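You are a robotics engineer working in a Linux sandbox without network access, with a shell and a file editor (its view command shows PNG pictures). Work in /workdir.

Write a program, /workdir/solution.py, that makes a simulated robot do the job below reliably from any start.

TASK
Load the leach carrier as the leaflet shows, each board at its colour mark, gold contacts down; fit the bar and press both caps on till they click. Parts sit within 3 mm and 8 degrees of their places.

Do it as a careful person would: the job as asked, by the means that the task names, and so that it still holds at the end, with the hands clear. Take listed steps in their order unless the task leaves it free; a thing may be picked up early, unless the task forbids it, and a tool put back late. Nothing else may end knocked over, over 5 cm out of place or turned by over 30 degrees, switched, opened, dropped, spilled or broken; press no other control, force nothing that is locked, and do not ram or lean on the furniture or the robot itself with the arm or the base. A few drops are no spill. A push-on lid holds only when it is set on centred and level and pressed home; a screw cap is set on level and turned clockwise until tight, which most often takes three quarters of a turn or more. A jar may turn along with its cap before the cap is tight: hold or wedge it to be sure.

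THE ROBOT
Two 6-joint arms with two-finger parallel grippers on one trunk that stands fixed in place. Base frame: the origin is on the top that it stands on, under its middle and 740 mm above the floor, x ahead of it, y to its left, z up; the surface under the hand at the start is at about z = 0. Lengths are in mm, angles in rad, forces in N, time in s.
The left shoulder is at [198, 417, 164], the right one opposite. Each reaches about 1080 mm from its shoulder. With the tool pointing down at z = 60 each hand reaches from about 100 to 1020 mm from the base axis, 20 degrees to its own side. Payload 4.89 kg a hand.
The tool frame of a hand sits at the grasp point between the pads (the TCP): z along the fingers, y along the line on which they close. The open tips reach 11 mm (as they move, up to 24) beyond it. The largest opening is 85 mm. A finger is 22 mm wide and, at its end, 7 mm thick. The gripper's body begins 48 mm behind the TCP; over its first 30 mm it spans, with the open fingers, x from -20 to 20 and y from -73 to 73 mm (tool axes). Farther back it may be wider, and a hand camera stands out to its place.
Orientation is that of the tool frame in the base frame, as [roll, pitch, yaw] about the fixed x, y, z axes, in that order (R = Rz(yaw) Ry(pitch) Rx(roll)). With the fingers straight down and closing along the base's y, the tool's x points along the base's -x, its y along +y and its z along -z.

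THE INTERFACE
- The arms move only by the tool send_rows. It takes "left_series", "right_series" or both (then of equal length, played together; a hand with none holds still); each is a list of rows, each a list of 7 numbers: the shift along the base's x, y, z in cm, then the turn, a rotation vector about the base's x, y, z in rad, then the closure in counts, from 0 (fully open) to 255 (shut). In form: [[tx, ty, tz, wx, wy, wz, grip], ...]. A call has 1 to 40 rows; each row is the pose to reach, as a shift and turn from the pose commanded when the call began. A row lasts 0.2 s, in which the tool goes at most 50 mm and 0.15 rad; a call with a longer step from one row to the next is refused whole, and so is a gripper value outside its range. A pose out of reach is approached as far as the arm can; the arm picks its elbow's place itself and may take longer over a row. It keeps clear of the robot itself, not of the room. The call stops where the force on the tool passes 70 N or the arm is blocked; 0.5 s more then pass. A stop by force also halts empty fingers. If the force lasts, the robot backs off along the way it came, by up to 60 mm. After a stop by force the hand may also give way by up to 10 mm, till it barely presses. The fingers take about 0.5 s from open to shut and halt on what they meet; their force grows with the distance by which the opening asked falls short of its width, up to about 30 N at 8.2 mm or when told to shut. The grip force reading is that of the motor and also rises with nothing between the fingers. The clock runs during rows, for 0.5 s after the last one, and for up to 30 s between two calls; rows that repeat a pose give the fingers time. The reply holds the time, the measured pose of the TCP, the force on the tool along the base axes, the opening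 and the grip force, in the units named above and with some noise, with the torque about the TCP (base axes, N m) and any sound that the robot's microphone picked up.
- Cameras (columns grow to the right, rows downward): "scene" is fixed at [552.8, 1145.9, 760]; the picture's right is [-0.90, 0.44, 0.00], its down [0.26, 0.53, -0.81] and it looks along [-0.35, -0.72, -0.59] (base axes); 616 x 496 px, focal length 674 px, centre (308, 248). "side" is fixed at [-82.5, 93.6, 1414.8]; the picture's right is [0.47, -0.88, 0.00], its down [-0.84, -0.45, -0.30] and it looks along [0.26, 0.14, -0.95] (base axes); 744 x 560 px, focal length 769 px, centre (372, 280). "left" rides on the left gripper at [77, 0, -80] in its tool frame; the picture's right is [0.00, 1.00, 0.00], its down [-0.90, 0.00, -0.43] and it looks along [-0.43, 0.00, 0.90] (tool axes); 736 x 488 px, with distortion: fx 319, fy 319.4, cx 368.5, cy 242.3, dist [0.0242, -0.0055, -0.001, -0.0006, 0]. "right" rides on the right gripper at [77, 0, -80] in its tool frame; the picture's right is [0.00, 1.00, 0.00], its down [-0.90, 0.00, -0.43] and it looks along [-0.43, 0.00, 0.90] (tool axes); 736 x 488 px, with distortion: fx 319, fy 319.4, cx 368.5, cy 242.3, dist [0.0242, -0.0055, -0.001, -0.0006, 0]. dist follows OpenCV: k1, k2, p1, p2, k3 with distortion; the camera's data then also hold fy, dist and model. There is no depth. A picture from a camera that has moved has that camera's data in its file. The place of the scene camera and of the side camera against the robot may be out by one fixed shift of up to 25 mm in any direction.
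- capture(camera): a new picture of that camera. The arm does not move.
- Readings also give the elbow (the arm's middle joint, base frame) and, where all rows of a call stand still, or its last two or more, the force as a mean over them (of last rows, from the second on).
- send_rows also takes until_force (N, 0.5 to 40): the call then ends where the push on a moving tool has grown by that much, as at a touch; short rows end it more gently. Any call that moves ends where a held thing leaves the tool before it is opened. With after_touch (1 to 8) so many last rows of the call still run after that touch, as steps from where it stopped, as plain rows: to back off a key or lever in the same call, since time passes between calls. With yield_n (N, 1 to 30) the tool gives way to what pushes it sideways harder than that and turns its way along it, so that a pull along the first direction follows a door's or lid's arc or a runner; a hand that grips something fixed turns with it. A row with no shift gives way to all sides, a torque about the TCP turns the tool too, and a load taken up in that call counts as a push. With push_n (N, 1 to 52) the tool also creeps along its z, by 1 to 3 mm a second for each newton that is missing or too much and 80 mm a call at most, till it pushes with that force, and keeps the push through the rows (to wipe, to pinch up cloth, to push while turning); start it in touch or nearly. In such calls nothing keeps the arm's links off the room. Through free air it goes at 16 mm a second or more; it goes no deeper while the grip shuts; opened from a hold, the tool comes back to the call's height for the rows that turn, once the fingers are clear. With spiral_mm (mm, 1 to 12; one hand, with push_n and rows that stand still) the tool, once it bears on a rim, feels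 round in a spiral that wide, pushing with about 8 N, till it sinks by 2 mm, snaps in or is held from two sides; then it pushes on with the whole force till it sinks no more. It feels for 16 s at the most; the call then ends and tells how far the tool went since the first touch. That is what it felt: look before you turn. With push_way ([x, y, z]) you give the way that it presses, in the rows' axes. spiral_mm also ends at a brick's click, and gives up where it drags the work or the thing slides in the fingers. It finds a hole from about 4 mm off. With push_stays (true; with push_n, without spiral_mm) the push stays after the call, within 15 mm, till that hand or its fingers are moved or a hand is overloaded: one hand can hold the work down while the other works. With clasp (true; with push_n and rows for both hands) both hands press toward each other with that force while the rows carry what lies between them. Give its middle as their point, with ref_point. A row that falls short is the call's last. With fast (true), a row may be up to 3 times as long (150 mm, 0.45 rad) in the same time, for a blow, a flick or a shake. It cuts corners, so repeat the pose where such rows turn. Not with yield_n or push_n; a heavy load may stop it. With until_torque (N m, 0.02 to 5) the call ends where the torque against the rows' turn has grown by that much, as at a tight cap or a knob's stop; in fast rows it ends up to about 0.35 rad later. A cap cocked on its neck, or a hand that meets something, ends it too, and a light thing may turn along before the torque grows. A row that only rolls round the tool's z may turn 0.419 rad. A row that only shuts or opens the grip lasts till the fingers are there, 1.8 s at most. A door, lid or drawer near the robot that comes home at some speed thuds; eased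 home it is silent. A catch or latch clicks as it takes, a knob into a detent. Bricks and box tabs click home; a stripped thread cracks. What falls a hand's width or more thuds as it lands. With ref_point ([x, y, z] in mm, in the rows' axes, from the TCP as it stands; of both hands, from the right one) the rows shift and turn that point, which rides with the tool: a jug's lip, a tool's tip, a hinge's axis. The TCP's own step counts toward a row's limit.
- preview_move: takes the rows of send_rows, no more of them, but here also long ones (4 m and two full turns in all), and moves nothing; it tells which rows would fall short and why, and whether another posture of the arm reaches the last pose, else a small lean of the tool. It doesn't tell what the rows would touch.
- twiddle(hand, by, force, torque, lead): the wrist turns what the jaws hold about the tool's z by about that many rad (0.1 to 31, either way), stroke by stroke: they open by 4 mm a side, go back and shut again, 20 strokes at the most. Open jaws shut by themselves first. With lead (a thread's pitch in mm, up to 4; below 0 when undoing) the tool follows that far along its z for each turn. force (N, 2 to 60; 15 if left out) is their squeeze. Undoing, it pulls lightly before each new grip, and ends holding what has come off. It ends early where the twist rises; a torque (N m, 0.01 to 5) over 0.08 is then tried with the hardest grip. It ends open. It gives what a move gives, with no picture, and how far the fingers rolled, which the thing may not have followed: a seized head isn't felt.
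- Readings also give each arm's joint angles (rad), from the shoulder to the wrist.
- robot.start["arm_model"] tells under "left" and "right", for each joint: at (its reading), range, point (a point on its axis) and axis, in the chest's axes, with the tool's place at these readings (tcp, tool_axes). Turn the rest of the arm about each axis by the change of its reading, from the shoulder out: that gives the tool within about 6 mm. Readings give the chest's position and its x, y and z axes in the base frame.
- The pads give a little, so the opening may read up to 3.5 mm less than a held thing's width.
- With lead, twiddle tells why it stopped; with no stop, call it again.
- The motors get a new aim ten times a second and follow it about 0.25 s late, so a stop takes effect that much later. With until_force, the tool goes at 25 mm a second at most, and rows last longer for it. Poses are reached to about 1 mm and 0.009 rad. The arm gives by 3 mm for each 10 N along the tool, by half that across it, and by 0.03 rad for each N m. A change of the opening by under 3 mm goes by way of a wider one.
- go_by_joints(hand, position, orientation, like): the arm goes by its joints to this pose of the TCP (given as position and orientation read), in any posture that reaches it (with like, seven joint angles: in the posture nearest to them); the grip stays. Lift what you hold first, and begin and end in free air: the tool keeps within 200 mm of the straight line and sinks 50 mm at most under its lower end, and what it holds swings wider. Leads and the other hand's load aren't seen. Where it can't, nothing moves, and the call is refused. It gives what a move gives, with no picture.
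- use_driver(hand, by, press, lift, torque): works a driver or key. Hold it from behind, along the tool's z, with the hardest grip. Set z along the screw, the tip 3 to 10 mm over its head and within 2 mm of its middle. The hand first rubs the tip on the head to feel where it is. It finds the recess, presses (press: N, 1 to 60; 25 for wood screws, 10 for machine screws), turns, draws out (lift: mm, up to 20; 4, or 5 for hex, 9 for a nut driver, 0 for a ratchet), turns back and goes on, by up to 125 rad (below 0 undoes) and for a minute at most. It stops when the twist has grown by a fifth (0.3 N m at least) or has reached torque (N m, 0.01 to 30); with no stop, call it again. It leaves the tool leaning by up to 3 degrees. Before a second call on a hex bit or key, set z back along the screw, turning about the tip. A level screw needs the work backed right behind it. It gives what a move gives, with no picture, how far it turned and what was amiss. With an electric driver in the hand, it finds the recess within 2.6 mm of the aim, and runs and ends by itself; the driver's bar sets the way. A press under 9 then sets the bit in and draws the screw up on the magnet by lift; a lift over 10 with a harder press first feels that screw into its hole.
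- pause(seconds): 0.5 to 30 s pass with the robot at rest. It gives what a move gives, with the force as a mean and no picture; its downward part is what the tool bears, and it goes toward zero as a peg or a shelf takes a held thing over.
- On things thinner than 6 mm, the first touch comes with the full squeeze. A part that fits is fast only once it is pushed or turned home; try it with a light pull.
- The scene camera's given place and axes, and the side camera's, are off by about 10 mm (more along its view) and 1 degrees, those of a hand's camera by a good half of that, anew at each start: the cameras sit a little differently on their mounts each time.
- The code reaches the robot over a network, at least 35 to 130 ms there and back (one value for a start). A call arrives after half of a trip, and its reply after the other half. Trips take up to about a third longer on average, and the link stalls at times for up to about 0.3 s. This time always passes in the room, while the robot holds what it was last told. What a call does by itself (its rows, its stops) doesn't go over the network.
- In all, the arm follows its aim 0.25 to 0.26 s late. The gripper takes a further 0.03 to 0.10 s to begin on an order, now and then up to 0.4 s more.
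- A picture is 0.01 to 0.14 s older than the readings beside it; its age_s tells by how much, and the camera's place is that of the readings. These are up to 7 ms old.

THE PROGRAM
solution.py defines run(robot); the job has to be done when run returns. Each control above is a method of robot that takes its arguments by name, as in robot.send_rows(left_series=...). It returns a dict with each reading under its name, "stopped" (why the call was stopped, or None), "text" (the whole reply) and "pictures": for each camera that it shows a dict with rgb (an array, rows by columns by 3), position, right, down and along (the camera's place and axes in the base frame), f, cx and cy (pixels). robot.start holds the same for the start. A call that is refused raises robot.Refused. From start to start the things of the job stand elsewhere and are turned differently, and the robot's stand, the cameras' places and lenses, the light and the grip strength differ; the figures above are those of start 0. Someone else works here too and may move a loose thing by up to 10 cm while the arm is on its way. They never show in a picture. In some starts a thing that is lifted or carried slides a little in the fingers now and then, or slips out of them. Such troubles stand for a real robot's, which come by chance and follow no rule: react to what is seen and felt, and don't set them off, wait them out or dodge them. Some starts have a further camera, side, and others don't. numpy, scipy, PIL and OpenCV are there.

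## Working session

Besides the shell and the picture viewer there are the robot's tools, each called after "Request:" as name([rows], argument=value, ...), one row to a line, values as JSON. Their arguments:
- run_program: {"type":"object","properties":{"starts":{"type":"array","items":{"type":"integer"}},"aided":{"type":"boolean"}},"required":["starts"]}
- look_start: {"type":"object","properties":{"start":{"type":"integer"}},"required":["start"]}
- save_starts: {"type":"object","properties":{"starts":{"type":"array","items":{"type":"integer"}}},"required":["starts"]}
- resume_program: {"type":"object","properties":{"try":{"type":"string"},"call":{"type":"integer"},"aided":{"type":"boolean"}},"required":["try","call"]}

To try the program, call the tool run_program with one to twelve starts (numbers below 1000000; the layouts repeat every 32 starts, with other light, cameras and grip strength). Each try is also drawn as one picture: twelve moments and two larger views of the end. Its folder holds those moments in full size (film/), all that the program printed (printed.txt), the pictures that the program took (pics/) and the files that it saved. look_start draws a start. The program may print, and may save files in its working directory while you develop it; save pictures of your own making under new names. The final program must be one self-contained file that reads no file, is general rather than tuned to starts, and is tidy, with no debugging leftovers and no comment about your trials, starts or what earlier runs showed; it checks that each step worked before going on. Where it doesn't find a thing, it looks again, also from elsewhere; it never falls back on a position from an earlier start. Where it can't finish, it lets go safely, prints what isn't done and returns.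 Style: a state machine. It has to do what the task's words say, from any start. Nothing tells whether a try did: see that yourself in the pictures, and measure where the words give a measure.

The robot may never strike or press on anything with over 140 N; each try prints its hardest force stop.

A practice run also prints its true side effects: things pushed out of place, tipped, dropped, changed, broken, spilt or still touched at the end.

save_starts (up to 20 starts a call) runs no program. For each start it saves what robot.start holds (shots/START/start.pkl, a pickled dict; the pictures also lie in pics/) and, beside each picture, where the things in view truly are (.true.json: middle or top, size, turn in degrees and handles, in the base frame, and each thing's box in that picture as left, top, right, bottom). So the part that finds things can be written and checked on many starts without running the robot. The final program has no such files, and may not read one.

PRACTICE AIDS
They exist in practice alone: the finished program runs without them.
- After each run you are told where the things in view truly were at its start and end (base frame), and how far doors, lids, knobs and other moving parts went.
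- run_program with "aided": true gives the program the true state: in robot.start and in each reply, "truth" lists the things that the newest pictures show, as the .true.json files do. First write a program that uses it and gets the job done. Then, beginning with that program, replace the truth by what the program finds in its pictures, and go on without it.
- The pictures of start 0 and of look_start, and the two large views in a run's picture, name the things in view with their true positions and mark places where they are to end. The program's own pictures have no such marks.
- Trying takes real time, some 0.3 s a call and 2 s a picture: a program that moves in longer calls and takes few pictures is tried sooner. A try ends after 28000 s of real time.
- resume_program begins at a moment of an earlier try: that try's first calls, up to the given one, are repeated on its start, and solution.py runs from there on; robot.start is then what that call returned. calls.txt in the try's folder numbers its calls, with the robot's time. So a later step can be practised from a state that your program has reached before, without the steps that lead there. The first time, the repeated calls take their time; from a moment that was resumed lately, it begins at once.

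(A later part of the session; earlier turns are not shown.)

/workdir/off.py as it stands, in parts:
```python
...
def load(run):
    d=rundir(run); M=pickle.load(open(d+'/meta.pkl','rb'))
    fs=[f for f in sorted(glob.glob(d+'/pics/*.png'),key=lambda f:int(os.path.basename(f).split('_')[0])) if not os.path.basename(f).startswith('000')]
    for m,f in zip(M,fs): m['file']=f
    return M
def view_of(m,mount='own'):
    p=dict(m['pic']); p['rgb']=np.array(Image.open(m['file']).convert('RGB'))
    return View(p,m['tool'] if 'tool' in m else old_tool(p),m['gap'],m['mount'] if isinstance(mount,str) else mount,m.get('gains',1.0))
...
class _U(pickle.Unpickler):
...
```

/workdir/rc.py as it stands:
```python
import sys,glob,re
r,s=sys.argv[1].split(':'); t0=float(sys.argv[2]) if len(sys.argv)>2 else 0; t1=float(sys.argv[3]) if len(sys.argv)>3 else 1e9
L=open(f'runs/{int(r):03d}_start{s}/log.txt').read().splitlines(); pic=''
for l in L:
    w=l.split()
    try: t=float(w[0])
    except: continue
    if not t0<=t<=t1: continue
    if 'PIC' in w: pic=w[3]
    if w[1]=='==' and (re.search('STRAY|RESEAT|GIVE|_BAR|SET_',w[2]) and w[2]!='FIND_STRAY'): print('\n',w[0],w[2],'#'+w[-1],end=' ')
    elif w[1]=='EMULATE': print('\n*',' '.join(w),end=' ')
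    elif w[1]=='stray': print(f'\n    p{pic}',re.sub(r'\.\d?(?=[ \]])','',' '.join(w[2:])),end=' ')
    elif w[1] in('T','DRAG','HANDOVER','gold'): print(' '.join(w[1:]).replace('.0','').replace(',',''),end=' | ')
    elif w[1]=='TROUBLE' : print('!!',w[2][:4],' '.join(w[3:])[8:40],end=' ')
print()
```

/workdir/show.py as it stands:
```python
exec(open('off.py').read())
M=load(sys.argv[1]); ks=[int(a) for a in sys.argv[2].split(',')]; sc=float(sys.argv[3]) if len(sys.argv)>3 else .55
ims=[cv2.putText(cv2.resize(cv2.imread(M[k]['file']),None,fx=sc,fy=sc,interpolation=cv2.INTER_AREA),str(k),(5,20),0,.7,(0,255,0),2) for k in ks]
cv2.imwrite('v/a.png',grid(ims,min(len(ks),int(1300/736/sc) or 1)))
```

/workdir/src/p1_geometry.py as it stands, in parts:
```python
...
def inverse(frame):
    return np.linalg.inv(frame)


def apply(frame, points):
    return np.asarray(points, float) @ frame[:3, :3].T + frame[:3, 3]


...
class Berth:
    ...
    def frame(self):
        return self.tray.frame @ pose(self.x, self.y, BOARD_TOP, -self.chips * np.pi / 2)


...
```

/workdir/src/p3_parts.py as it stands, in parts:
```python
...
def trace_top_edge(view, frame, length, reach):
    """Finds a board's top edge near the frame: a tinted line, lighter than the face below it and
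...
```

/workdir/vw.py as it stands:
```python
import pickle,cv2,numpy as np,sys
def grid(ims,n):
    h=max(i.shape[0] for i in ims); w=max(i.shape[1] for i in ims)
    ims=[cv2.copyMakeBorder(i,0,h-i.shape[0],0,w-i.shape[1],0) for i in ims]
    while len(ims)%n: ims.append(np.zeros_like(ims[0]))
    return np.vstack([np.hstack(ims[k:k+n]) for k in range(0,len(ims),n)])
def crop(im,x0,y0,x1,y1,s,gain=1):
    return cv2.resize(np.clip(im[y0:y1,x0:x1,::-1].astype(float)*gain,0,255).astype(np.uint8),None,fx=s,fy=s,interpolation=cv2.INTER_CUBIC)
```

```bash
cd /workdir; python3 rc.py 52:139 230 1100 | cut -c1-200 | head -70; cat off.py | head -60
```

```text
* 238.6 EMULATE drop green !! PICK 'a part slipped out of the finge 
    p35 [327 311 19] [-82 -0 3] 2.02 3.0 T green [325 309 18] 4 90 [17 19] | 
 268.6 DRAG_STRAY #180 DRAG [ 1. -24. 0.] | 
    p43 [329 289 18] [-86 0 3] 2 2.96 T green [328 287 18] 4 90 [17 19] | 
 313.0 LIFT_STRAY #207 T green [328 287 18] 4 90 [17 19] | 
 338.7 INSPECT_STRAY #218 gold [-0.14 0.63] | T green [329 290 92] 2 90 [90 93] | 
 338.7 PASS_STRAY #219 HANDOVER right [370. -60. 135.] [-33. -0. 8.] 1.6 | 
* 414.7 EMULATE carrier green !! PICK 'a part slipped out of the finge 
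    p53 [316 148 24] [-51 -0 -76] 1.21 1.86 T green [314 147 25] -76 45 [14 36] | 
 454.5 RIGHT_STRAY #284 
    p58 [320 146 40] [ 68 -2 -74] 1.17 3.35 T green [326 150 27] -76 7 [8 45] | 
 509.9 DRAG_STRAY #317 DRAG [ 21. -86. 0.] | 
    p68 [321 150 39] [ 46 7 -76] 1.04 2.73 
    p71 [319 150 37] [ 56 8 -78 ] 1 2.85 T green [324 154 28] -76 4 [8 47] | 
 578.6 DRAG_STRAY #356 DRAG [ 22. -89. 0.] | 
    p82 [321 146 35] [ 45 -4 -77] 0.99 2.44 
    p85 [316 148 27] [-83 6 -74] 1.39 3.19 
 649.2 DRAG_STRAY #397 DRAG [ 22. -89. 0.] | 
    p96 [316 152 25] [ 96 3 -75] 1.29 3.21 
    p99 [316 150 24] [-98 2 -76] 1.43 3.12 T green [306 148 27] -76 7 [8 45] | 
 724.8 DRAG_STRAY #439 DRAG [30. -3. 0.] | 
    p106 [323 146 36] [ 36 4 -75] 0.99 2.4 T green [303 147 27] -76 7 [8 45] | 
 770.3 PINCH_STRAY #464 !! PINC 'the fingers met something on th 
    p111 [316 149 28] [-101 5 -75] 1.45 3.2 T green [305 148 27] -76 3 [8 45] | 
 811.5 DRAG_STRAY #488 DRAG [ 22. -89. 0.] | 
    p122 [316 148 25] [ 98 3 -75] 1 3.21 
    p125 [317 148 26] [-102 3 -76] 1.45 3.15 
 881.3 DRAG_STRAY #529 DRAG [30. -1. 0.] | 
    p132 [323 145 35] [ 37 2 -75] 0.99 2.41 
 927.3 PINCH_STRAY #554 !! PINC 'the fingers met something on th 
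    p137 [317 146 26] [ 79 -3 -75] 1.43 3.13 
 966.1 DRAG_STRAY #577 DRAG [ 21. -87. 0.] | 
    p147 [317 148 26] [-83 4 -75] 1.44 3.24 
    p150 [317 148 26] [-101 3 -76] 1.37 3.14 
 1033.5 DRAG_STRAY #616 DRAG [ 22. -88. 0.] | 
    p161 [317 151 26] [101 3 -76] 1.45 3.21 
import glob,pickle,json,time,sys,os,re
from PIL import Image
def trace_log(*a): print('   ',*a)
for f in sorted(glob.glob('/workdir/src/p*.py')): exec(compile(open(f).read(),f,'exec'))
from vw import grid,crop
np.set_printoptions(precision=3,suppress=True,linewidth=170,legacy='1.25')
def rundir(run):
    run=str(run).split(":"); return glob.glob(f"/workdir/runs/{int(run[0]):03d}_start{run[1] if len(run)>1 else chr(42)}")[0]
def load(run):
    d=rundir(run); M=pickle.load(open(d+'/meta.pkl','rb'))
    fs=[f for f in sorted(glob.glob(d+'/pics/*.png'),key=lambda f:int(os.path.basename(f).split('_')[0])) if not os.path.basename(f).startswith('000')]
    for m,f in zip(M,fs): m['file']=f
    return M
def view_of(m,mount='own'):
    p=dict(m['pic']); p['rgb']=np.array(Image.open(m['file']).convert('RGB'))
    return View(p,m['tool'] if 'tool' in m else old_tool(p),m['gap'],m['mount'] if isinstance(mount,str) else mount,m.get('gains',1.0))
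import io
class _U(pickle.Unpickler):
    def persistent_load(s,k): return {'robot':lambda:None,'cls':lambda:globals()[k[1]],'state':lambda:State[k[1]] if k[1] in State.__members__ else None,'pic':lambda:None}[k[0]]()
def job_at(run,call=None):
    ck=pickle.load(open(rundir(run)+'/ck.pkl','rb')); k=max(c for c in ck if call is None or c<=call)
    return _U(io.BytesIO(ck[k])).load()[0]

def old_tool(p):
    n=pose(*p['position']); n[:3,:3]=Rotation.from_matrix(np.stack([p[k] for k in ("right","down","along")],1)).as_matrix(); return n@inverse(CAMERA_ON_TOOL)
```

```bash
cd /workdir; python3 show.py 52:139 53,56,57,58 0.7; sed -n '/ 454.5 == RIGHT/,/ 510/p' runs/052_start139/log.txt | cut -c1-170 | head -60; sed -n '/def recover/,/^def run/p' src/p6_job.py
```

```text
  454.5 == RIGHT_STRAY after call 284
  460.8 #287  mv l 15 [330.9, 121.2, 119.3] F [0.3, 0.7, 0.3] [-0.02, 0.02, -0.02] gap 29.6 0.1   
  460.8 #288 PIC 54 left ['right_stray', 'run']
  460.8 top edge 0.75 [-2.8 -3.6]
  460.8 top end 5.5
  463.7 #289  mv l 11 [332.4, 121.5, 67.0] F [-0.6, 0.2, 0.0] [0.03, 0.01, 0.0] gap 13.5 0.2 {'until_force': 6.0}  
  465.0 #290  mv l 4 [333.6, 121.7, 66.9] F [-0.6, -0.1, 0.2] [0.01, 0.0, 0.02] gap 13.5 0.1   
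  465.0 settled 1 [-0.12  0.35 -0.1 ] [-3.6  3.  -3.7]
  466.6 #291  mv l 5 [334.3, 121.3, 58.3] F [-0.1, 0.0, 0.5] [0.03, 0.0, 0.02] gap 13.5 0.2 {'until_force': 6.0}  
  467.9 #292  mv l 3 [334.1, 121.3, 58.6] F [-0.4, -0.8, 2.3] [-0.04, 0.09, 0.09] gap 3.4 25.9   
  469.3 #293  mv l 4 [333.9, 121.4, 69.0] F [-0.2, 0.0, -0.3] [-0.01, -0.01, 0.0] gap 2.4 19.5   
  469.3 INHAND green [30 -1 35] 4 z 19.0
  472.3 #294  mv l 12 [317.1, 116.6, 82.6] F [0.4, -1.1, 0.3] [0.0, -0.04, -0.02] gap 2.4 19.9 {'until_force': 3.0}  
  472.3 INHAND green [30 -1 34] 4 z 32.0
  473.6 #295  mv l 4 [334.3, 121.9, 83.5] F [0.2, 0.6, -0.4] [0.02, 0.01, -0.04] gap 2.4 20.5   
  473.6 INHAND green [29 -1 35] 4 z 33.0
  475.0 #296  mv l 4 [333.5, 121.4, 69.9] F [-0.5, -0.3, 0.3] [-0.03, -0.01, 0.02] gap 2.4 20.4   
  475.0 INHAND green [29 -1 35] 4 z 20.0
  475.0 settled 1 [-0.19 -0.58  0.27] [1. 1. 1.]
  476.5 #297  mv l 6 [334.0, 121.2, 65.0] F [0.2, 0.6, 0.3] [-0.04, -0.03, 0.01] gap 2.4 20.2 {'until_force': 2.0} stopped in row 5 (left hand): the force on the tool cha
  476.5 INHAND green [29 -1 35] 4 z 15.0
  477.6 #298  mv l 3 [333.9, 121.2, 64.9] F [0.3, 0.2, -0.3] [-0.02, 0.0, 0.0] gap 4.7 0.1   
  479.2 #299  mv l 5 [333.3, 121.1, 75.4] F [0.0, 0.4, 0.3] [-0.04, -0.01, 0.0] gap 4.7 0.0   
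  480.6 #300  mv l 3 [333.3, 121.1, 75.4] F [-0.6, 0.4, 0.0] [0.0, -0.02, 0.0] gap 0.1 20.9   
  480.6 settled 0 [ 0.05 -0.85  0.37] [ 1.  2. -8.]
  482.7 #301  mv l 12 [333.5, 121.3, 67.2] F [-0.7, -0.6, 0.7] [0.0, -0.01, 0.0] gap 0.1 21.1 {'until_force': 3.0} stopped in row 8 (left hand): the force on the tool cha
  482.7 HEIGHT True 5.15 -0.6
  484.2 #302  mv l 5 [333.9, 121.8, 114.9] F [0.8, -0.3, 0.0] [0.01, 0.03, -0.01] gap 0.1 21.4   
  484.2 == CHOOSE_BOARD after call 302
  484.2 == FIND_STRAY after call 302
  486.2 #304  mv l 7 [230.3, 110.2, 189.0] F [0.6, -0.1, 0.2] [-0.02, 0.02, 0.0] gap 85.3 0.1   
  486.2 #305 PIC 55 left ['views', 'relocate']
  486.2 spot 1.82 [228.1 124.2] -166.5
  486.2 fit [227.53 125.27] -166.1 [('rail', 113, 1.0), ('red end', 18, 1.0), ('green end', 19, 1.0), ('slot', 213, 0.85)]
  491.7 #307  mv l 22 [300.1, 160.2, 150.5] F [0.2, 0.4, -0.4] [0.02, 0.01, -0.01] gap 85.3 0.0   
  493.5 #308  mv l 6 [309.2, 169.8, 145.8] F [-0.3, -0.5, 0.7] [-0.04, -0.01, -0.01] gap 85.3 0.0   
  493.5 #309 PIC 56 left ['views', 'views_around']
  498.6 #311  mv l 22 [323.3, 160.5, 148.1] F [-0.2, -0.1, -0.3] [0.03, 0.01, 0.0] gap 85.3 0.1   
  503.1 #312  mv l 20 [335.6, 152.8, 150.3] F [0.6, 0.6, 0.1] [0.01, 0.0, -0.01] gap 85.3 0.0   
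  503.1 #313 PIC 57 left ['views', 'views_around']
  508.2 #315  mv l 22 [298.3, 144.1, 150.3] F [-0.4, -0.5, -0.6] [0.0, 0.01, 0.0] gap 85.3 0.1   
  509.9 #316  mv l 6 [294.5, 142.5, 150.3] F [-0.2, 0.3, -0.7] [0.03, 0.0, -0.02] gap 85.3 0.0   
  509.9 #317 PIC 58 left ['views', 'views_around']
  509.9 stray [320.5 146.6  40.9] [ 68.2  -2.1 -74.8] 1.17 3.35
  509.9    T green  [326.0, 150.0, 27.0] -76.0 7 [8.0, 45.0]
  509.9 == DRAG_STRAY after call 317
  515.5 #320  mv l 4 [322.7, 147.5, 123.3] F [1.4, 0.4, -1.3] [-0.01, 0.02, 0.02] gap 0.1 21.0   
  515.5 DRAG [ 21. -86.   0.]
  520.3 #321  mv l 24 [322.9, 147.3, 65.6] F [0.3, -0.3, 0.9] [0.01, 0.01, 0.0] gap 0.1 21.2 {'until_force': 3.0} stopped in row 22 (left hand): the force on the tool cha
  520.3 #322 PIC 59 left ['drag_stray', 'run']
  524.6 #323  mv l 18 [328.1, 127.7, 66.4] F [-0.5, 2.6, 4.0] [0.03, -0.04, 0.0] gap 0.1 15.9 {'push_n': 4.0}  
  524.6 #324 PIC 60 left ['drag_stray', 'run']
  524.6 towed? 2586 [10.1 16.9]
  528.8 #325  mv l 18 [333.0, 106.9, 67.6] F [0.5, 2.0, 4.0] [0.03, -0.03, -0.02] gap 0.1 20.7 {'push_n': 4.0}  
  528.8 #326 PIC 61 left ['drag_stray', 'run']
  528.8 towed? 2616 [13.4 19. ]
  533.1 #327  mv l 18 [337.9, 85.8, 69.0] F [-1.0, 1.2, 3.6] [0.03, -0.02, -0.03] gap 0.1 16.5 {'push_n': 4.0}  
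  533.1 #328 PIC 62 left ['drag_stray', 'run']
  533.1 towed? 2623 [10.7 18.3]
  537.3 #329  mv l 18 [343.1, 64.8, 67.4] F [-0.1, 0.3, 2.1] [-0.01, -0.03, 0.03] gap 0.1 21.2 {'push_n': 4.0}  
    def recover(self, state, trouble):
        """The state to go on with after trouble in this one."""
        if state in (State.GIVE_UP, State.WITHDRAW):
            return State.END
        if isinstance(trouble, Dropped) and self.loading:
            self.stray.frame, self.stray.attempts = trouble.tool @ self.held, 0
        elif isinstance(trouble, Dropped) and not self.carrier.bar_fitted:
            self.bar = trouble.tool @ self.held
        if self.holder:
            stuck = state in REGRIP and self.visits[state] % 3 == 0
            return RETRY[state] if state in RETRY and not stuck else State.SET_DOWN
        if state in (State.SURVEY, State.CALIBRATE, State.READ_MARKS):
            return State.SURVEY
        if state is State.READ_RACKS:
            return State.READ_RACKS
        return self.search_state()


def run(robot):
```

View /workdir/v/a.png

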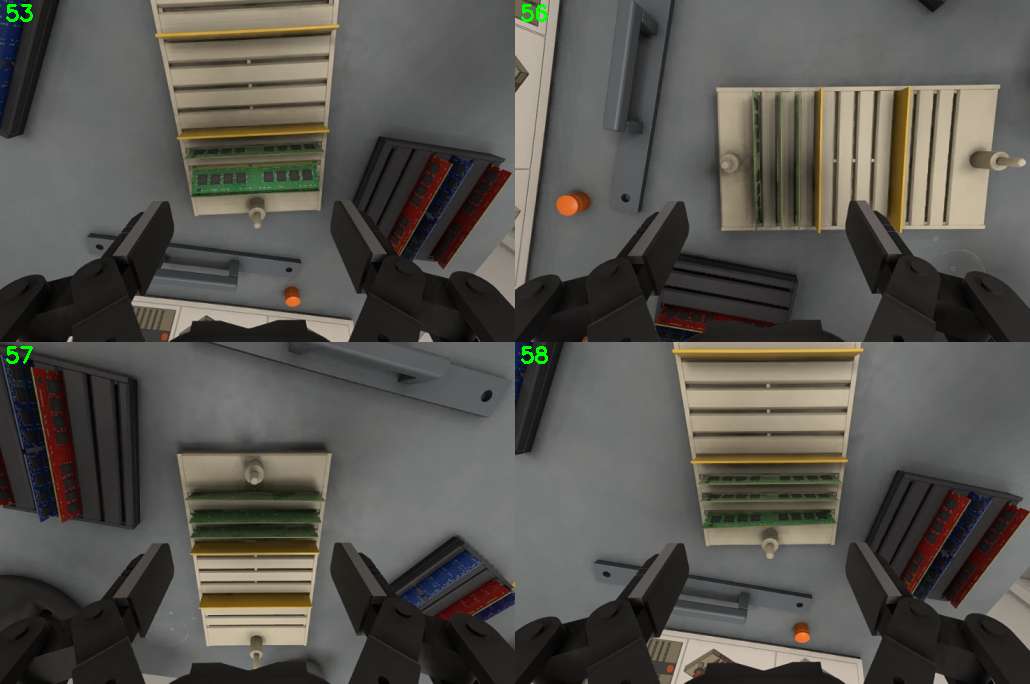

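```bash
cd /workdir; cat dev_tail.py | head -80; python3 - <<'E'
from off import *
M=load('52:139'); m=M[57]; print({k:(type(v).__name__) for k,v in m.items()}); print(m.get('truth')[:3] if m.get('truth') else None, m.get('stack'), m.get('call'))
E
sed -n 140,215p src/p1_geometry.py
```

```text
# ---- dev only ----
import time as _time, pickle as _pickle, traceback as _tb, sys as _sys
np.set_printoptions(precision=3, suppress=True, linewidth=200, legacy='1.25')
_log = open('log.txt', 'w')
_D = dict(clock=0.0, truth={}, n=0, meta=[], t0=_time.time())
def trace_log(*a): print('%7.1f' % _D['clock'], *a, file=_log, flush=True)
class _Proxy:
    def __init__(s, r):
        s._r = r; s.start = dict(r.start); s.Refused = r.Refused; s.start['pictures'] = {'left': None, 'right': None, **r.start['pictures']}
    def __getattr__(s, name):
        f = getattr(s._r, name)
        def call(**kw):
            _D['n'] += 1
            if _D['n'] > _D.get('cap', 1600): raise SystemError('call cap')
            try: r = f(**kw)
            except s.Refused as e:
                trace_log('#%d' % _D['n'], name, 'REFUSED', str(e)[:200]); raise
            _D['clock'] = r.get('clock', _D['clock'])
            if name == 'capture':
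                pic = r['pictures'][kw['camera']]
                fr = _sys._getframe(1); names = []; hand = fr.f_locals.get('self')
                while fr and len(names) < 4: names.append(fr.f_code.co_name); fr = fr.f_back
                k = len(_D['meta'])
                _D['meta'].append(dict(k=k, call=_D['n'], by=names, hand=kw['camera'], gap=getattr(hand, 'gap', 85), mount=getattr(hand, 'mount', None), gains=getattr(hand, 'gains', 1.0), tool=getattr(hand, 'tool', None), truth=r.get('truth'), pic={a: b for a, b in pic.items() if a != 'rgb'}))
                _pickle.dump(_D['meta'], open('meta.pkl', 'wb'))
                _D['truth'] = r.get('truth')
                trace_log('#%d' % _D['n'], 'PIC', k, kw['camera'], names[1:3])
                job = _D.get('job')
                if r.get('truth') and names[1] in ('insert_board', 'pick_board'):
                    T = _D['meta'][-1]['tool']; F = T @ job.held if names[1] == 'insert_board' else job.transfer.source.frame
                    q = min(r['truth'], key=lambda q: np.linalg.norm(apply(inverse(F), q['centre']) - (0, 0, -15)))
                    trace_log('TRUE', names[1][:4], (apply(inverse(F), q['centre']) + (0, 0, 15)).round(1), q['tilt'])
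            elif name == 'preview_move':
                if 'fall short' in r['text']: trace_log('#%d' % _D['n'], 'preview', r['text'][:170])
            else:
                h = 'left' if 'left_series' in kw else 'right'
                extra = [l for l in r['text'].split('\n') if not l.startswith(('left', 'right', 'chest', 'clock', 'stopped in', 'hardest', 'stops so'))]
                trace_log('#%d' % _D['n'], ' mv', h[0], len(kw.get(h + '_series', [])), r[h + '_position'], 'F', r[h + '_force'], r[h + '_ft_torque'], 'gap', r[h + '_finger_gap'], r[h + '_finger_force'], {k: v for k, v in kw.items() if 'series' not in k} or '', (r['stopped'] or '')[:110], extra or '')
                hd = _sys._getframe(1).f_locals.get('self')
                if r.get('truth') and getattr(hd, 'holding', False):
                    ro, pi_, ya = r[h + '_orientation']; T = inverse(pose(*r[h + '_position'], ya, pi_, ro))
                    q = min(r['truth'], key=lambda q: np.linalg.norm(apply(T, q['centre']) * (0.3, 2, 1) - (0, 0, 25)))
                    trace_log('INHAND', q['name'][:5], apply(T, q['centre']).round().astype(int), q['tilt'], 'z', q['foot_top_z'][0])
            return r
        return call
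def _mk(name): return globals()[name].__new__(globals()[name])
class _P(_pickle.Pickler):
    def persistent_id(s, o):
        if isinstance(o, _Proxy): return ('robot',)
        if isinstance(o, type) and globals().get(o.__name__) is o and o.__module__ == __name__: return ('cls', o.__name__)
        if isinstance(o, State): return ('state', o.name)
        if isinstance(o, dict) and 'rgb' in o: return ('pic',)
        return None
class _U(_pickle.Unpickler):
    def persistent_load(s, k):
        return {'robot': lambda: _D['robot'], 'cls': lambda: globals()[k[1]], 'state': lambda: State[k[1]], 'pic': lambda: None}[k[0]]()
def checkpoint(job, state):
    _D['job'] = job
    trace_log('==', state.name, 'after call', _D['n'])
    _D.setdefault('ck', {})
    import io
    f = io.BytesIO(); _P(f).dump((job, state)); _D['ck'][_D['n']] = f.getvalue()
    _pickle.dump(_D['ck'], open('ck.pkl', 'wb'))
def restore(robot, path, call):
    import io
    _D['robot'] = robot; _D['n'] = call
    job, state = _U(io.BytesIO(_pickle.load(open(path, 'rb'))[call])).load()
    for h in job.hands:
        h._note(robot.start)
    return job, state
def resume(robot, job, state): return job, state
_run = run
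def run(robot):
    try: _run(_Proxy(robot))
    except Exception:
        print(_tb.format_exc()[-900:]); trace_log(_tb.format_exc())
    print('calls', _D['n'], 'pics', len(_D['meta']), 'real %.0f' % (_time.time() - _D['t0']))
{'k': 'int', 'call': 'int', 'by': 'list', 'hand': 'str', 'gap': 'float', 'mount': 'ndarray', 'gains': 'ndarray', 'tool': 'ndarray', 'truth': 'list', 'pic': 'dict', 'file': 'str'}
[{'name': 'leach carrier', 'centre': [228.0, 126.0, 29.0], 'size': [285.0, 150.0, 58.0], 'yaw': -166.0, 'tilt': 0, 'foot_top_z': [0.0, 58.0]}, {'name': 'green desktop board', 'centre': [286.0, 141.0, 23.0], 'size': [133.0, 2.0, 30.0], 'yaw': -76.0, 'tilt': 0, 'foot_top_z': [8.0, 38.0]}, {'name': 'green desktop board', 'centre': [326.0, 150.0, 27.0], 'size': [133.0, 2.0, 30.0], 'yaw': -76.0, 'tilt': 7, 'foot_top_z': [8.0, 45.0]}] None 313
CAMERA_ON_TOOL = pose(77.0, 0.0, -80.0, pitch=-CAMERA_LEAN) @ pose(yaw=np.pi / 2)


def tool_pose(x, y, z, yaw=0.0, pitch=0.0):
    """A tool pointing down, its camera behind it as seen along yaw."""
    return pose(x, y, z, yaw, pitch) @ FINGERS_DOWN


def tip_reach(gap):
    """How far the fingertips stand beyond the TCP at this opening."""
    return 24.0 - 13.0 * (max(gap, 0.0) / FULL_GAP) ** 2.5


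FINGERTIPS = (0.0, 0.0, tip_reach(0.0))


def lowest_tip(tool):
    """The level of the lowest corner of the shut fingertips."""
    return apply(tool, np.add(FINGERTIPS, [(-11, 0, 0), (11, 0, 0)]))[:, 2].min()


@dataclass(eq=False)
class Berth:
    """The room for one board in a tray."""
    tray: "Tray"
    x: float
    y: float
    colour: str
    chips: int = 1
    filled: bool = False
    doubts: int = 0             # times that its board has not looked seated

    @property
    def length(self):
        return BOARD_LENGTH[self.colour]

    @property
    def frame(self):
        return self.tray.frame @ pose(self.x, self.y, BOARD_TOP, -self.chips * np.pi / 2)


@dataclass(eq=False)
class Stray:
    """A board that is in no berth, at the frame where it was last known to be."""
    colour: str
    frame: np.ndarray
    toppled: bool = False       # it may have come to rest upside down
    misses: int = 0             # searches in a row that have not found it
    attempts: int = 0           # tries to take it where it is now

    @property
    def length(self):
        return BOARD_LENGTH[self.colour]

    @property
    def centre(self):
        return apply(self.frame, (0.0, 0.0, -BOARD_HEIGHT / 2))


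@dataclass(eq=False)
class Tray:
    frame: np.ndarray
    slots: int
    is_carrier: bool = False
    berths: list = field(default_factory=list)
    bar_fitted: bool = False

    @property
    def pitch(self):
        return CARRIER_PITCH if self.is_carrier else RACK_PITCH

    @property
    def slot_xs(self):
        return (np.arange(self.slots) - (self.slots - 1) / 2) * self.pitch

    @property
```

```bash
cd /workdir; export OMP_NUM_THREADS=1 OPENBLAS_NUM_THREADS=1; nproc; cat > t_stand.py <<'E'
from off import *
import off, multiprocessing as mp
off.trace_log=lambda *a:None
def groups(M):
    g=[]
    for m in M:
        if 'views_around' in m['by']:
            g.append(m)
            if len(g)==3: yield g; g=[]
        else: g=[]
def one(d):
    run=os.path.basename(d); r=f"{int(run[:3])}:{run.split('start')[1]}"
    try: M=load(r); ck=pickle.load(open(d+'/ck.pkl','rb'))
    except Exception as e: return []
    out=[]
    for g in groups(M):
        if not g[0].get('truth'): continue
        later=[c for c in ck if c>=g[-1]['call']]
        if not later: continue
        try: job=off._U(io.BytesIO(ck[min(later)])).load()[0]
        except Exception as e: continue
        if job.stray is None or not job.loading: continue
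        views=[view_of(m) for m in g]
        truth={(q['name'],tuple(q['centre'])):q for m in g for q in m['truth']}.values()
        aim=views[0].eye
        for b in job.carrier.berths:
            if b.filled or b.colour!=job.stray.colour or np.linalg.norm(b.frame[:2,3]-aim[:2])>130: continue
            st=[q for q in truth if b.colour in q['name'] and np.all(np.abs(apply(inverse(b.frame),q['centre'])+(0,0,15))<(9,5,8)) and (q['tilt']<13 or q['tilt']>167)]
            sh=[trace_top_edge(v,b.frame,b.length,5.0) for v in views]
            near=min([np.linalg.norm(np.array(q['centre'])-b.frame[:3,3]+(0,0,15)) for q in truth if b.colour in q['name'] and (q['tilt']>13)] or [999])
            out.append((r,g[0]['k'],b.colour,b.x,b.y,bool(st),st[0]['centre'][2] if st else 0,round(near),[None if s[0] is None else round(s[0],2) for s in sh],[round(float(s[1].mean()),1) for s in sh]))
    return out
if __name__=='__main__':
    ds=[d for d in sorted(glob.glob('runs/0[3-5]*')) if int(os.path.basename(d)[:3])>=int(sys.argv[1])]
    R=sum(mp.Pool(4).map(one,[os.path.abspath(d) for d in ds]),[])
    pickle.dump(R,open('/tmp/stand.pkl','wb'))
    P=[r for r in R if r[5]]; N=[r for r in R if not r[5]]
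    print(len(P),len(N))
    f=lambda r:sorted([s for s in r[8] if s is not None] or [0])
    for r in sorted(P,key=lambda r:f(r)[0])[:25]: print(r)
    print()
    for r in sorted(N,key=lambda r:-f(r)[0])[:15]: print(r)
E
time python3 t_stand.py 43
```

```text
1
167 1262
('44:5', 68, 'blue', -20.0, -35.9, True, 23.0, 999, [0.29, 0.0, 0.67], [-1.4, -5.0, 2.6])
('47:165', 270, 'blue', 0.0, 35.9, True, 23.0, 60, [0.0, 0.21, 0.71], [-5.0, 5.0, -2.2])
('47:165', 273, 'blue', 0.0, 35.9, True, 23.0, 60, [0.0, 0.21, 0.75], [-5.0, 5.0, -2.6])
('52:139', 224, 'green', -100.0, 0.0, True, 23.0, 999, [0.88, 1.0, 0.0], [2.2, 2.0, -5.0])
('52:139', 238, 'green', -100.0, 0.0, True, 23.0, 999, [0.71, 1.0, 0.0], [2.4, 2.2, -5.0])
('52:165', 146, 'green', -100.0, 0.0, True, 23.0, 999, [1.0, 0.0, 1.0], [1.8, -5.0, 1.6])
('52:165', 59, 'green', -100.0, 0.0, True, 27.0, 999, [1.0, 1.0, 0.04], [1.4, 3.4, -0.2])
('52:165', 95, 'green', -100.0, 0.0, True, 23.0, 999, [0.92, 1.0, 0.04], [1.8, 2.2, 2.0])
('46:153', 59, 'green', -100.0, 0.0, True, 27.0, 999, [0.67, 1.0, 0.08], [2.4, 4.4, 1.6])
('47:126', 208, 'blue', 0.0, 35.9, True, 26.0, 999, [0.08, 0.21, 0.75], [-1.0, -0.4, -2.2])
('52:165', 131, 'green', -100.0, 0.0, True, 23.0, 999, [0.79, 1.0, 0.08], [2.2, 2.0, 2.0])
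('52:165', 143, 'green', -100.0, 0.0, True, 23.0, 999, [0.83, 1.0, 0.08], [1.8, 1.8, 3.8])
('52:165', 312, 'green', -100.0, 0.0, True, 23.0, 999, [0.96, 1.0, 0.08], [2.2, 2.0, 1.8])
('46:153', 128, 'blue', 0.0, 35.9, True, 28.0, 999, [0.5, 0.12, 0.54], [-1.2, 0.4, 4.8])
('52:139', 278, 'green', -100.0, 0.0, True, 23.0, 999, [0.17, 0.12, 1.0], [-0.8, -0.8, -0.8])
('52:165', 107, 'green', -100.0, 0.0, True, 23.0, 999, [1.0, 1.0, 0.12], [-0.6, -1.0, -0.6])
('52:165', 254, 'green', -100.0, 0.0, True, 23.0, 999, [1.0, 1.0, 0.12], [-0.2, -0.2, 0.0])
('52:139', 94, 'green', -100.0, 0.0, True, 23.0, 999, [1.0, 1.0, 0.17], [-0.4, -0.8, -0.4])
('52:139', 120, 'green', -100.0, 0.0, True, 23.0, 999, [1.0, 1.0, 0.17], [-0.2, -0.4, 0.2])
('52:139', 217, 'green', -100.0, 0.0, True, 23.0, 999, [0.67, 0.17, 1.0], [-0.4, -0.4, -0.6])
('52:139', 231, 'green', -100.0, 0.0, True, 23.0, 999, [0.5, 1.0, 0.17], [-0.6, -0.8, -1.0])
('52:139', 285, 'green', -100.0, 0.0, True, 23.0, 999, [0.62, 1.0, 0.17], [-0.8, -1.0, -0.2])
('52:165', 71, 'green', -100.0, 0.0, True, 27.0, 999, [0.33, 1.0, 0.17], [2.4, 4.2, 0.6])
('52:165', 88, 'green', -100.0, 0.0, True, 23.0, 999, [0.67, 0.17, 1.0], [0.0, -0.6, -0.4])
('52:165', 124, 'green', -100.0, 0.0, True, 23.0, 999, [0.5, 0.17, 1.0], [-0.8, -0.8, -1.2])

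('43:27', 55, 'blue', 20.0, -35.9, False, 0, 111, [1.0, 1.0, 1.0], [2.8, 2.8, 3.2])
('43:27', 59, 'blue', 20.0, -35.9, False, 0, 111, [1.0, 1.0, 1.0], [3.2, 3.0, 2.8])
('43:27', 62, 'blue', 20.0, -35.9, False, 0, 109, [1.0, 1.0, 1.0], [5.0, 5.0, 4.6])
('43:27', 65, 'blue', 20.0, -35.9, False, 0, 117, [1.0, None, 1.0], [-1.2, -0.8, -1.2])
('43:27', 69, 'blue', 20.0, -35.9, False, 0, 114, [1.0, 1.0, 1.0], [1.8, 1.6, 1.4])
('43:27', 72, 'blue', 20.0, -35.9, False, 0, 114, [1.0, None, 1.0], [2.4, -5.0, 2.4])
('43:27', 52, 'blue', 0.0, 35.9, False, 0, 90, [0.54, 0.6, 0.58], [5.0, 5.0, 5.0])
('46:117', 79, 'blue', 0.0, 35.9, False, 0, 8, [0.5, 0.67, 0.5], [-4.2, -3.2, 5.0])
('43:7', 132, 'red', 60.0, 0.0, False, 0, 90, [0.5, 0.47, 0.46], [-5.0, -5.0, -5.0])
('43:7', 128, 'red', 60.0, 0.0, False, 0, 90, [0.5, 0.41, 0.46], [-5.0, -5.0, -5.0])
('46:117', 114, 'blue', -20.0, -35.9, False, 0, 999, [0.5, 0.25, 0.62], [4.2, -5.0, -0.6])
('47:165', 124, 'blue', 0.0, 35.9, False, 0, 999, [0.25, 0.25, 0.54], [-4.8, -3.8, -5.0])
('46:146', 176, 'blue', 20.0, -35.9, False, 0, 6, [0.33, 0.5, 0.21], [-2.4, -1.8, -5.0])
('46:146', 180, 'blue', 20.0, -35.9, False, 0, 30, [0.21, 0.25, 0.21], [-1.4, -0.2, -4.2])
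('43:7', 121, 'red', 60.0, 0.0, False, 0, 83, [0.18, 0.18, 0.17], [-5.0, -5.0, -5.0])
real	0m58.302s
user	1m38.953s
sys	0m8.391s
```

```bash
cd /workdir; python3 rc.py 52:126 225 2000 | cut -c1-150 | grep -v "^    p.*[0-9] $" | head -100
```

```text
* 226.2 EMULATE way green !! PICK 'a part slipped out of the finge 
    p28 [178 241 20] [-84 0 -33 ] 1.83 2.96 T green [176 239 18] 147 90 [17 19] | 
 279.4 DRAG_STRAY #169 DRAG [ -7. -10. 0.] | 
    p34 [175 235 19] [-86 0 -35] 2.01 2.97 T green [173 233 18] 145 90 [17 19] | 
 321.7 DRAG_STRAY #191 DRAG [10. -7. 0.] | 
    p40 [185 230 19] [-85 0 -35] 2.15 2.97 T green [183 228 18] 145 90 [17 19] | 
 361.7 DRAG_STRAY #211 DRAG [-13. 29. 0.] | 
    p47 [175 256 17] [-93 -8 -34] 2.69 2.88 T green [173 254 16] 146 97 [0 31] | 
 404.9 DRAG_STRAY #233 DRAG [-18. 24. 0.] | 
    p54 [173 260 16] [ 86 -8 -34 ] 2.71 2.9 T green [170 258 15] 146 96 [0 30] | 
 446.1 DRAG_STRAY #255 DRAG [ 33. -22. 0.] | 
    p62 [206 239 20] [ 94 -0 -53] 1.98 2.95 T green [204 238 18] 127 90 [17 19] | 
 489.2 DRAG_STRAY #279 DRAG [-6. -5. 0.] | 
    p68 [199 235 19] [ 95 0 -53] 1.95 2.98 T green [197 234 18] 127 90 [17 19] | 
 532.0 LIFT_STRAY #302 !! LIFT 'no hand reaches a part') 
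    p72 [199 235 20] [-85 0 -53] 1.96 3.0 T green [197 234 18] 127 90 [17 19] | 
 558.2 LIFT_STRAY #318 !! LIFT 'no hand reaches a part') 
    p76 [199 235 19] [-84 0 -53] 2.02 2.98 T green [197 234 18] 127 90 [17 19] | 
 584.5 DRAG_STRAY #334 DRAG [ 7. -10. 0.] | 
    p82 [207 225 20] [-86 -0 -53] 2.08 2.99 T green [205 224 18] 127 90 [17 19] | 
 627.8 LIFT_STRAY #357 !! LIFT 'no hand reaches a part') 
    p86 [207 225 19] [ 95 -0 -53] 2.09 2.98 T green [205 224 18] 127 90 [17 19] | 
 653.7 LIFT_STRAY #373 !! LIFT 'no hand reaches a part') 
    p90 [207 225 20] [-85 -0 -53] 2.07 2.99 T green [205 224 18] 127 90 [17 19] | 
 679.7 DRAG_STRAY #389 DRAG [-18. 41. 0.] | 
    p98 [194 258 18] [-94 -10 -53] 2.74 2.93 T green [191 257 17] 127 93 [0 34] | 
 731.1 DRAG_STRAY #416 DRAG [-8. 29. 0.] | 
    p105 [191 266 16] [ 88 -9 -53] 2.69 2.9 T green [188 265 15] 127 93 [0 30] | 
 773.6 DRAG_STRAY #440 DRAG [-14. 26. 0.] | 
    p112 [190 267 16] [-90 -9 -53] 2.67 2.91 T green [187 266 15] 126 93 [0 30] | 
 810.1 DRAG_STRAY #463 DRAG [ 23. -32. 0.] | 
    p120 [214 235 19] [ 95 -0 -58] 1.97 2.9 T green [212 234 18] 121 90 [17 19] | 
 860.3 LIFT_STRAY #490 !! LIFT 'the fingers met something besid 
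    p124 [214 235 19] [ 93 0 -58] 2 2.89 T green [212 234 18] 121 90 [17 19] | 
 895.4 LIFT_STRAY #510 !! LIFT 'no hand reaches a part') 
    p128 [214 235 19] [ 92 -0 -58] 1.98 2.87 T green [212 234 18] 121 90 [17 19] | 
 921.6 DRAG_STRAY #526 DRAG [-15. 35. 0.] | 
    p136 [202 266 17] [-92 -10 -60 ] 2.55 2.84 T green [199 265 16] 121 91 [0 32] | 
 967.1 DRAG_STRAY #552 DRAG [-9. 29. 0.] | 
    p143 [201 269 16] [-92 -10 -59] 2 2.83 T green [198 268 15] 121 91 [0 31] | 
 1009.5 DRAG_STRAY #576 DRAG [ 20. -34. 0.] | 
    p151 [222 234 19] [-87 0 -65] 1.88 2.76 T green [220 234 18] 115 90 [17 19] | 
 1055.2 LIFT_STRAY #602 !! LIFT 'the fingers met something besid 
    p155 [222 234 19] [-92 -0 -66] 1.84 2.76 T green [220 234 18] 115 90 [17 19] | 
 1092.3 LIFT_STRAY #623 T green [220 234 18] 115 90 [17 19] | 
 1109.9 INSPECT_STRAY #631 gold [ 0.65 -0.17] | T green [223 236 92] 112 90 [90 93] | 
 1109.9 PASS_STRAY #632 HANDOVER right [370. -60. 135.] [-0. -0. 8.] 0.4 | 
* 1172.9 EMULATE drop green !! PICK 'a part slipped out of the finge 
    p166 [326 320 7] [-63 -0 8] 1.97 2.18 T green [325 321 9] 8 122 [0 18] | 
 1204.6 DRAG_STRAY #696 DRAG [ 4. -30. 0.] | 
    p174 [327 320 13 ] [-54 -0 7] 2.19 2.52 T green [325 321 9] 8 122 [0 18] | 
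 1248.3 DRAG_STRAY #722 DRAG [-40. -5. -0.] | 
    p183 [321 319 11] [-54 0 8 ] 2.15 2.3 T green [320 321 9] 8 121 [0 17] | 
 1296.5 DRAG_STRAY #750 DRAG [-40. -6. 0.] | 
    p192 [318 320 7] [111 0 7] 2.29 2.47 T green [317 321 8] 7 116 [0 15] | 
 1346.5 DRAG_STRAY #779 DRAG [40. 5. -0.] | 
    p201 [344 323 3] [-81 0 7] 1.72 2.57 T green [343 324 1] 7 90 [0 2] | 
 1393.0 DRAG_STRAY #807 DRAG [28. 4. 0.] | 
    p209 [374 327 2] [-86 0 7] 2.01 2.52 T green [373 328 1] 7 90 [0 2] | 
 1441.4 LIFT_STRAY #834 !! LIFT 'the fingers met something besid 
    p214 [375 326 3] [-82 0 7] 1.96 2.58 T green [373 328 1] 7 90 [0 2] | 
 1475.7 LIFT_STRAY #855 !! LIFT 'the fingers met something besid 
    p219 [375 327 3] [-83 0 7] 1.99 2.58 T green [373 328 1] 7 90 [0 2] | 
 1509.2 DRAG_STRAY #876 DRAG [12. 2. 0.] | 
    p226 [387 328 3] [-85 0 7] 1.98 2.58 T green [386 330 1] 7 90 [0 2] | 
 1551.8 LIFT_STRAY #900 !! LIFT 'the fingers met something besid 
    p231 [387 328 3] [-84 0 7] 1.97 2.59 T green [386 330 1] 7 90 [0 2] | 
 1586.2 LIFT_STRAY #921 !! LIFT 'the fingers met something besid 
    p236 [388 328 3] [96 0 8] 1.97 2.59 T green [386 330 1] 7 90 [0 2] | 
 1620.4 DRAG_STRAY #942 DRAG [ 2. -16. 0.] | 
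    p243 [391 313 2] [-87 0 8] 2.04 2.58 T green [389 314 1] 8 90 [0 2] | 
 1663.4 LIFT_STRAY #966 !! LIFT 'the fingers met something besid 
    p248 [390 313 3] [-86 -0 8] 2.04 2.59 T green [389 314 1] 8 90 [0 2] | 
 1697.5 LIFT_STRAY #987 T green [389 314 1] 8 90 [0 2] | 
 1714.7 INSPECT_STRAY #994 gold [ 0.53 -0.19] | T green [388 314 88] 7 90 [87 89] | 
 1714.7 PASS_STRAY #995 HANDOVER left [330. 20. 135.] [12. -0. 8.] 0.7 | 
* 1781.3 EMULATE carrier green !! PICK 'a part slipped out of the finge 
    p259 [125 143 20] [ 97 -0 -67] 1.97 2.8 T green [124 141 18] 113 90 [17 19] | 
 1813.2 DRAG_STRAY #1061 DRAG [ 14. -33. 0.] | 
    p267 [140 109 21] [-81 0 -66] 1.98 2.84 T green [138 106 18] 113 90 [17 19] | 
 1851.3 LIFT_STRAY #1085 T green [138 106 18] 113 90 [17 19] | 
 1869.5 INSPECT_STRAY #1093 gold [ 0.61 -0.2 ] | T green [139 107 95] 115 90 [94 96] | 
 1869.5 PASS_STRAY #1094 HANDOVER left [330. 20. 135.] [-33. -0. 8.] 7.8 | 
* 1942.3 EMULATE way blue !! PICK 'a part slipped out of the finge 
    p277 [193 222 35] [ 0 0 -73] 0.73 0.95 T blue l [193 221 32] 106 0 [17 47] | 
 1976.1 PINCH_STRAY #1158 
```

```bash
cd /workdir; sed -n '/ 532.0 == LIFT/,/ 545/p' runs/052_start126/log.txt | cut -c1-250 | head -16; echo; sed -n '/ 1441.4 == LIFT/,/TROUBLE/p' runs/052_start126/log.txt | cut -c1-200; sed -n '/ 1551.8 == LIFT/,/TROUBLE/p' runs/052_start126/log.txt | cut -c1-200;  sed -n '/ 1697.5 == LIFT/,/INSPECT/p' runs/052_start126/log.txt | cut -c1-200; python3 show.py 52:126 66,166,207,229 0.7
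```

```text
  532.0 == LIFT_STRAY after call 302
  532.0 #303 preview right hand would fall short: row 4 (row 4: the arm would meet the other arm; short by 6.0 mm and 0.0 rad; no clear posture reaches the last pose from here; it does with t
  532.0 #304 preview right hand would fall short: row 10 (row 10: the arm would meet the other arm; short by 8.0 mm and 0.0 rad; no clear posture reaches the last pose from here; it does with
  532.0 TROUBLE LIFT_STRAY Trouble('no hand reaches a part')
  532.0 == CHOOSE_BOARD after call 304
  532.0 == FIND_STRAY after call 304
  540.0 #306  mv r 20 [211.5, 196.5, 189.2] F [-0.6, 0.1, 0.8] [-0.03, 0.02, 0.01] gap 85.3 0.0   
  540.0 #307 PIC 69 right ['views', 'relocate']
  540.0 spot 1.7 [216.2 181.8] -156.0
  540.0 fit [218.04 180.76] 23.66 [('rail', 105, 0.94), ('red end', 21, 1.0), ('green end', 21, 1.0), ('slot', 209, 0.73)]
  545.5 #309  mv r 22 [213.2, 215.3, 146.8] F [0.4, 0.4, -0.2] [0.03, 0.04, 0.03] gap 85.3 0.0   

 1441.4 == LIFT_STRAY after call 834
 1449.3 #837  mv l 20 [437.6, 336.4, 81.6] F [-0.3, -0.1, 0.3] [0.01, -0.03, -0.01] gap 39.9 0.1   
 1452.3 #838  mv l 12 [436.2, 335.7, 43.9] F [1.2, -0.6, 1.0] [-0.04, -0.04, 0.0] gap 39.9 0.3 {'until_force': 3.0} stopped in row 12 (left hand): the force on the tool changed by as much as was asked
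 1452.3 TROUBLE LIFT_STRAY Trouble('the fingers met something beside a fallen board')
 1551.8 == LIFT_STRAY after call 900
 1559.4 #903  mv l 20 [447.9, 337.7, 84.6] F [0.2, 0.2, -0.5] [0.01, 0.0, 0.03] gap 40.5 0.1   
 1562.6 #904  mv l 13 [447.6, 337.7, 42.5] F [-0.5, -0.7, -0.6] [-0.01, 0.02, 0.01] gap 40.5 0.3 {'until_force': 3.0} stopped in row 13 (left hand): the force on the tool changed by as much as was ask
 1562.6 TROUBLE LIFT_STRAY Trouble('the fingers met something beside a fallen board')
 1697.5 == LIFT_STRAY after call 987
 1705.3 #990  mv l 20 [431.8, 319.4, 85.4] F [-0.2, -0.1, -0.5] [-0.01, -0.01, 0.0] gap 39.8 0.1   
 1708.5 #991  mv l 13 [429.3, 319.9, 33.8] F [0.7, 0.8, 0.2] [-0.04, 0.02, 0.0] gap 39.8 0.0 {'until_force': 3.0}  
 1708.5 settled 0 [-1.37  0.67  1.11] [-0.5  8.  -3. ]
 1711.5 #992  mv l 13 [431.1, 319.0, 24.8] F [-0.6, -0.3, 0.5] [-0.01, 0.01, -0.01] gap 39.8 0.1 {'until_force': 2.0} stopped in row 12 (left hand): the force on the tool changed by as much as was ask
 1712.9 #993  mv l 3 [430.7, 318.9, 26.0] F [-0.1, -0.3, 3.2] [0.0, -0.02, -0.01] gap 29.8 10.6   
 1714.7 #994  mv l 6 [430.2, 319.2, 112.6] F [0.4, -0.3, -0.1] [-0.02, 0.02, 0.0] gap 29.8 10.8   
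 1714.7 INHAND green [26  1 42] 90 z 87.0
 1714.7    T green  [389.0, 314.0, 1.0] 8.0 90 [0.0, 2.0]
 1714.7 == INSPECT_STRAY after call 994
```

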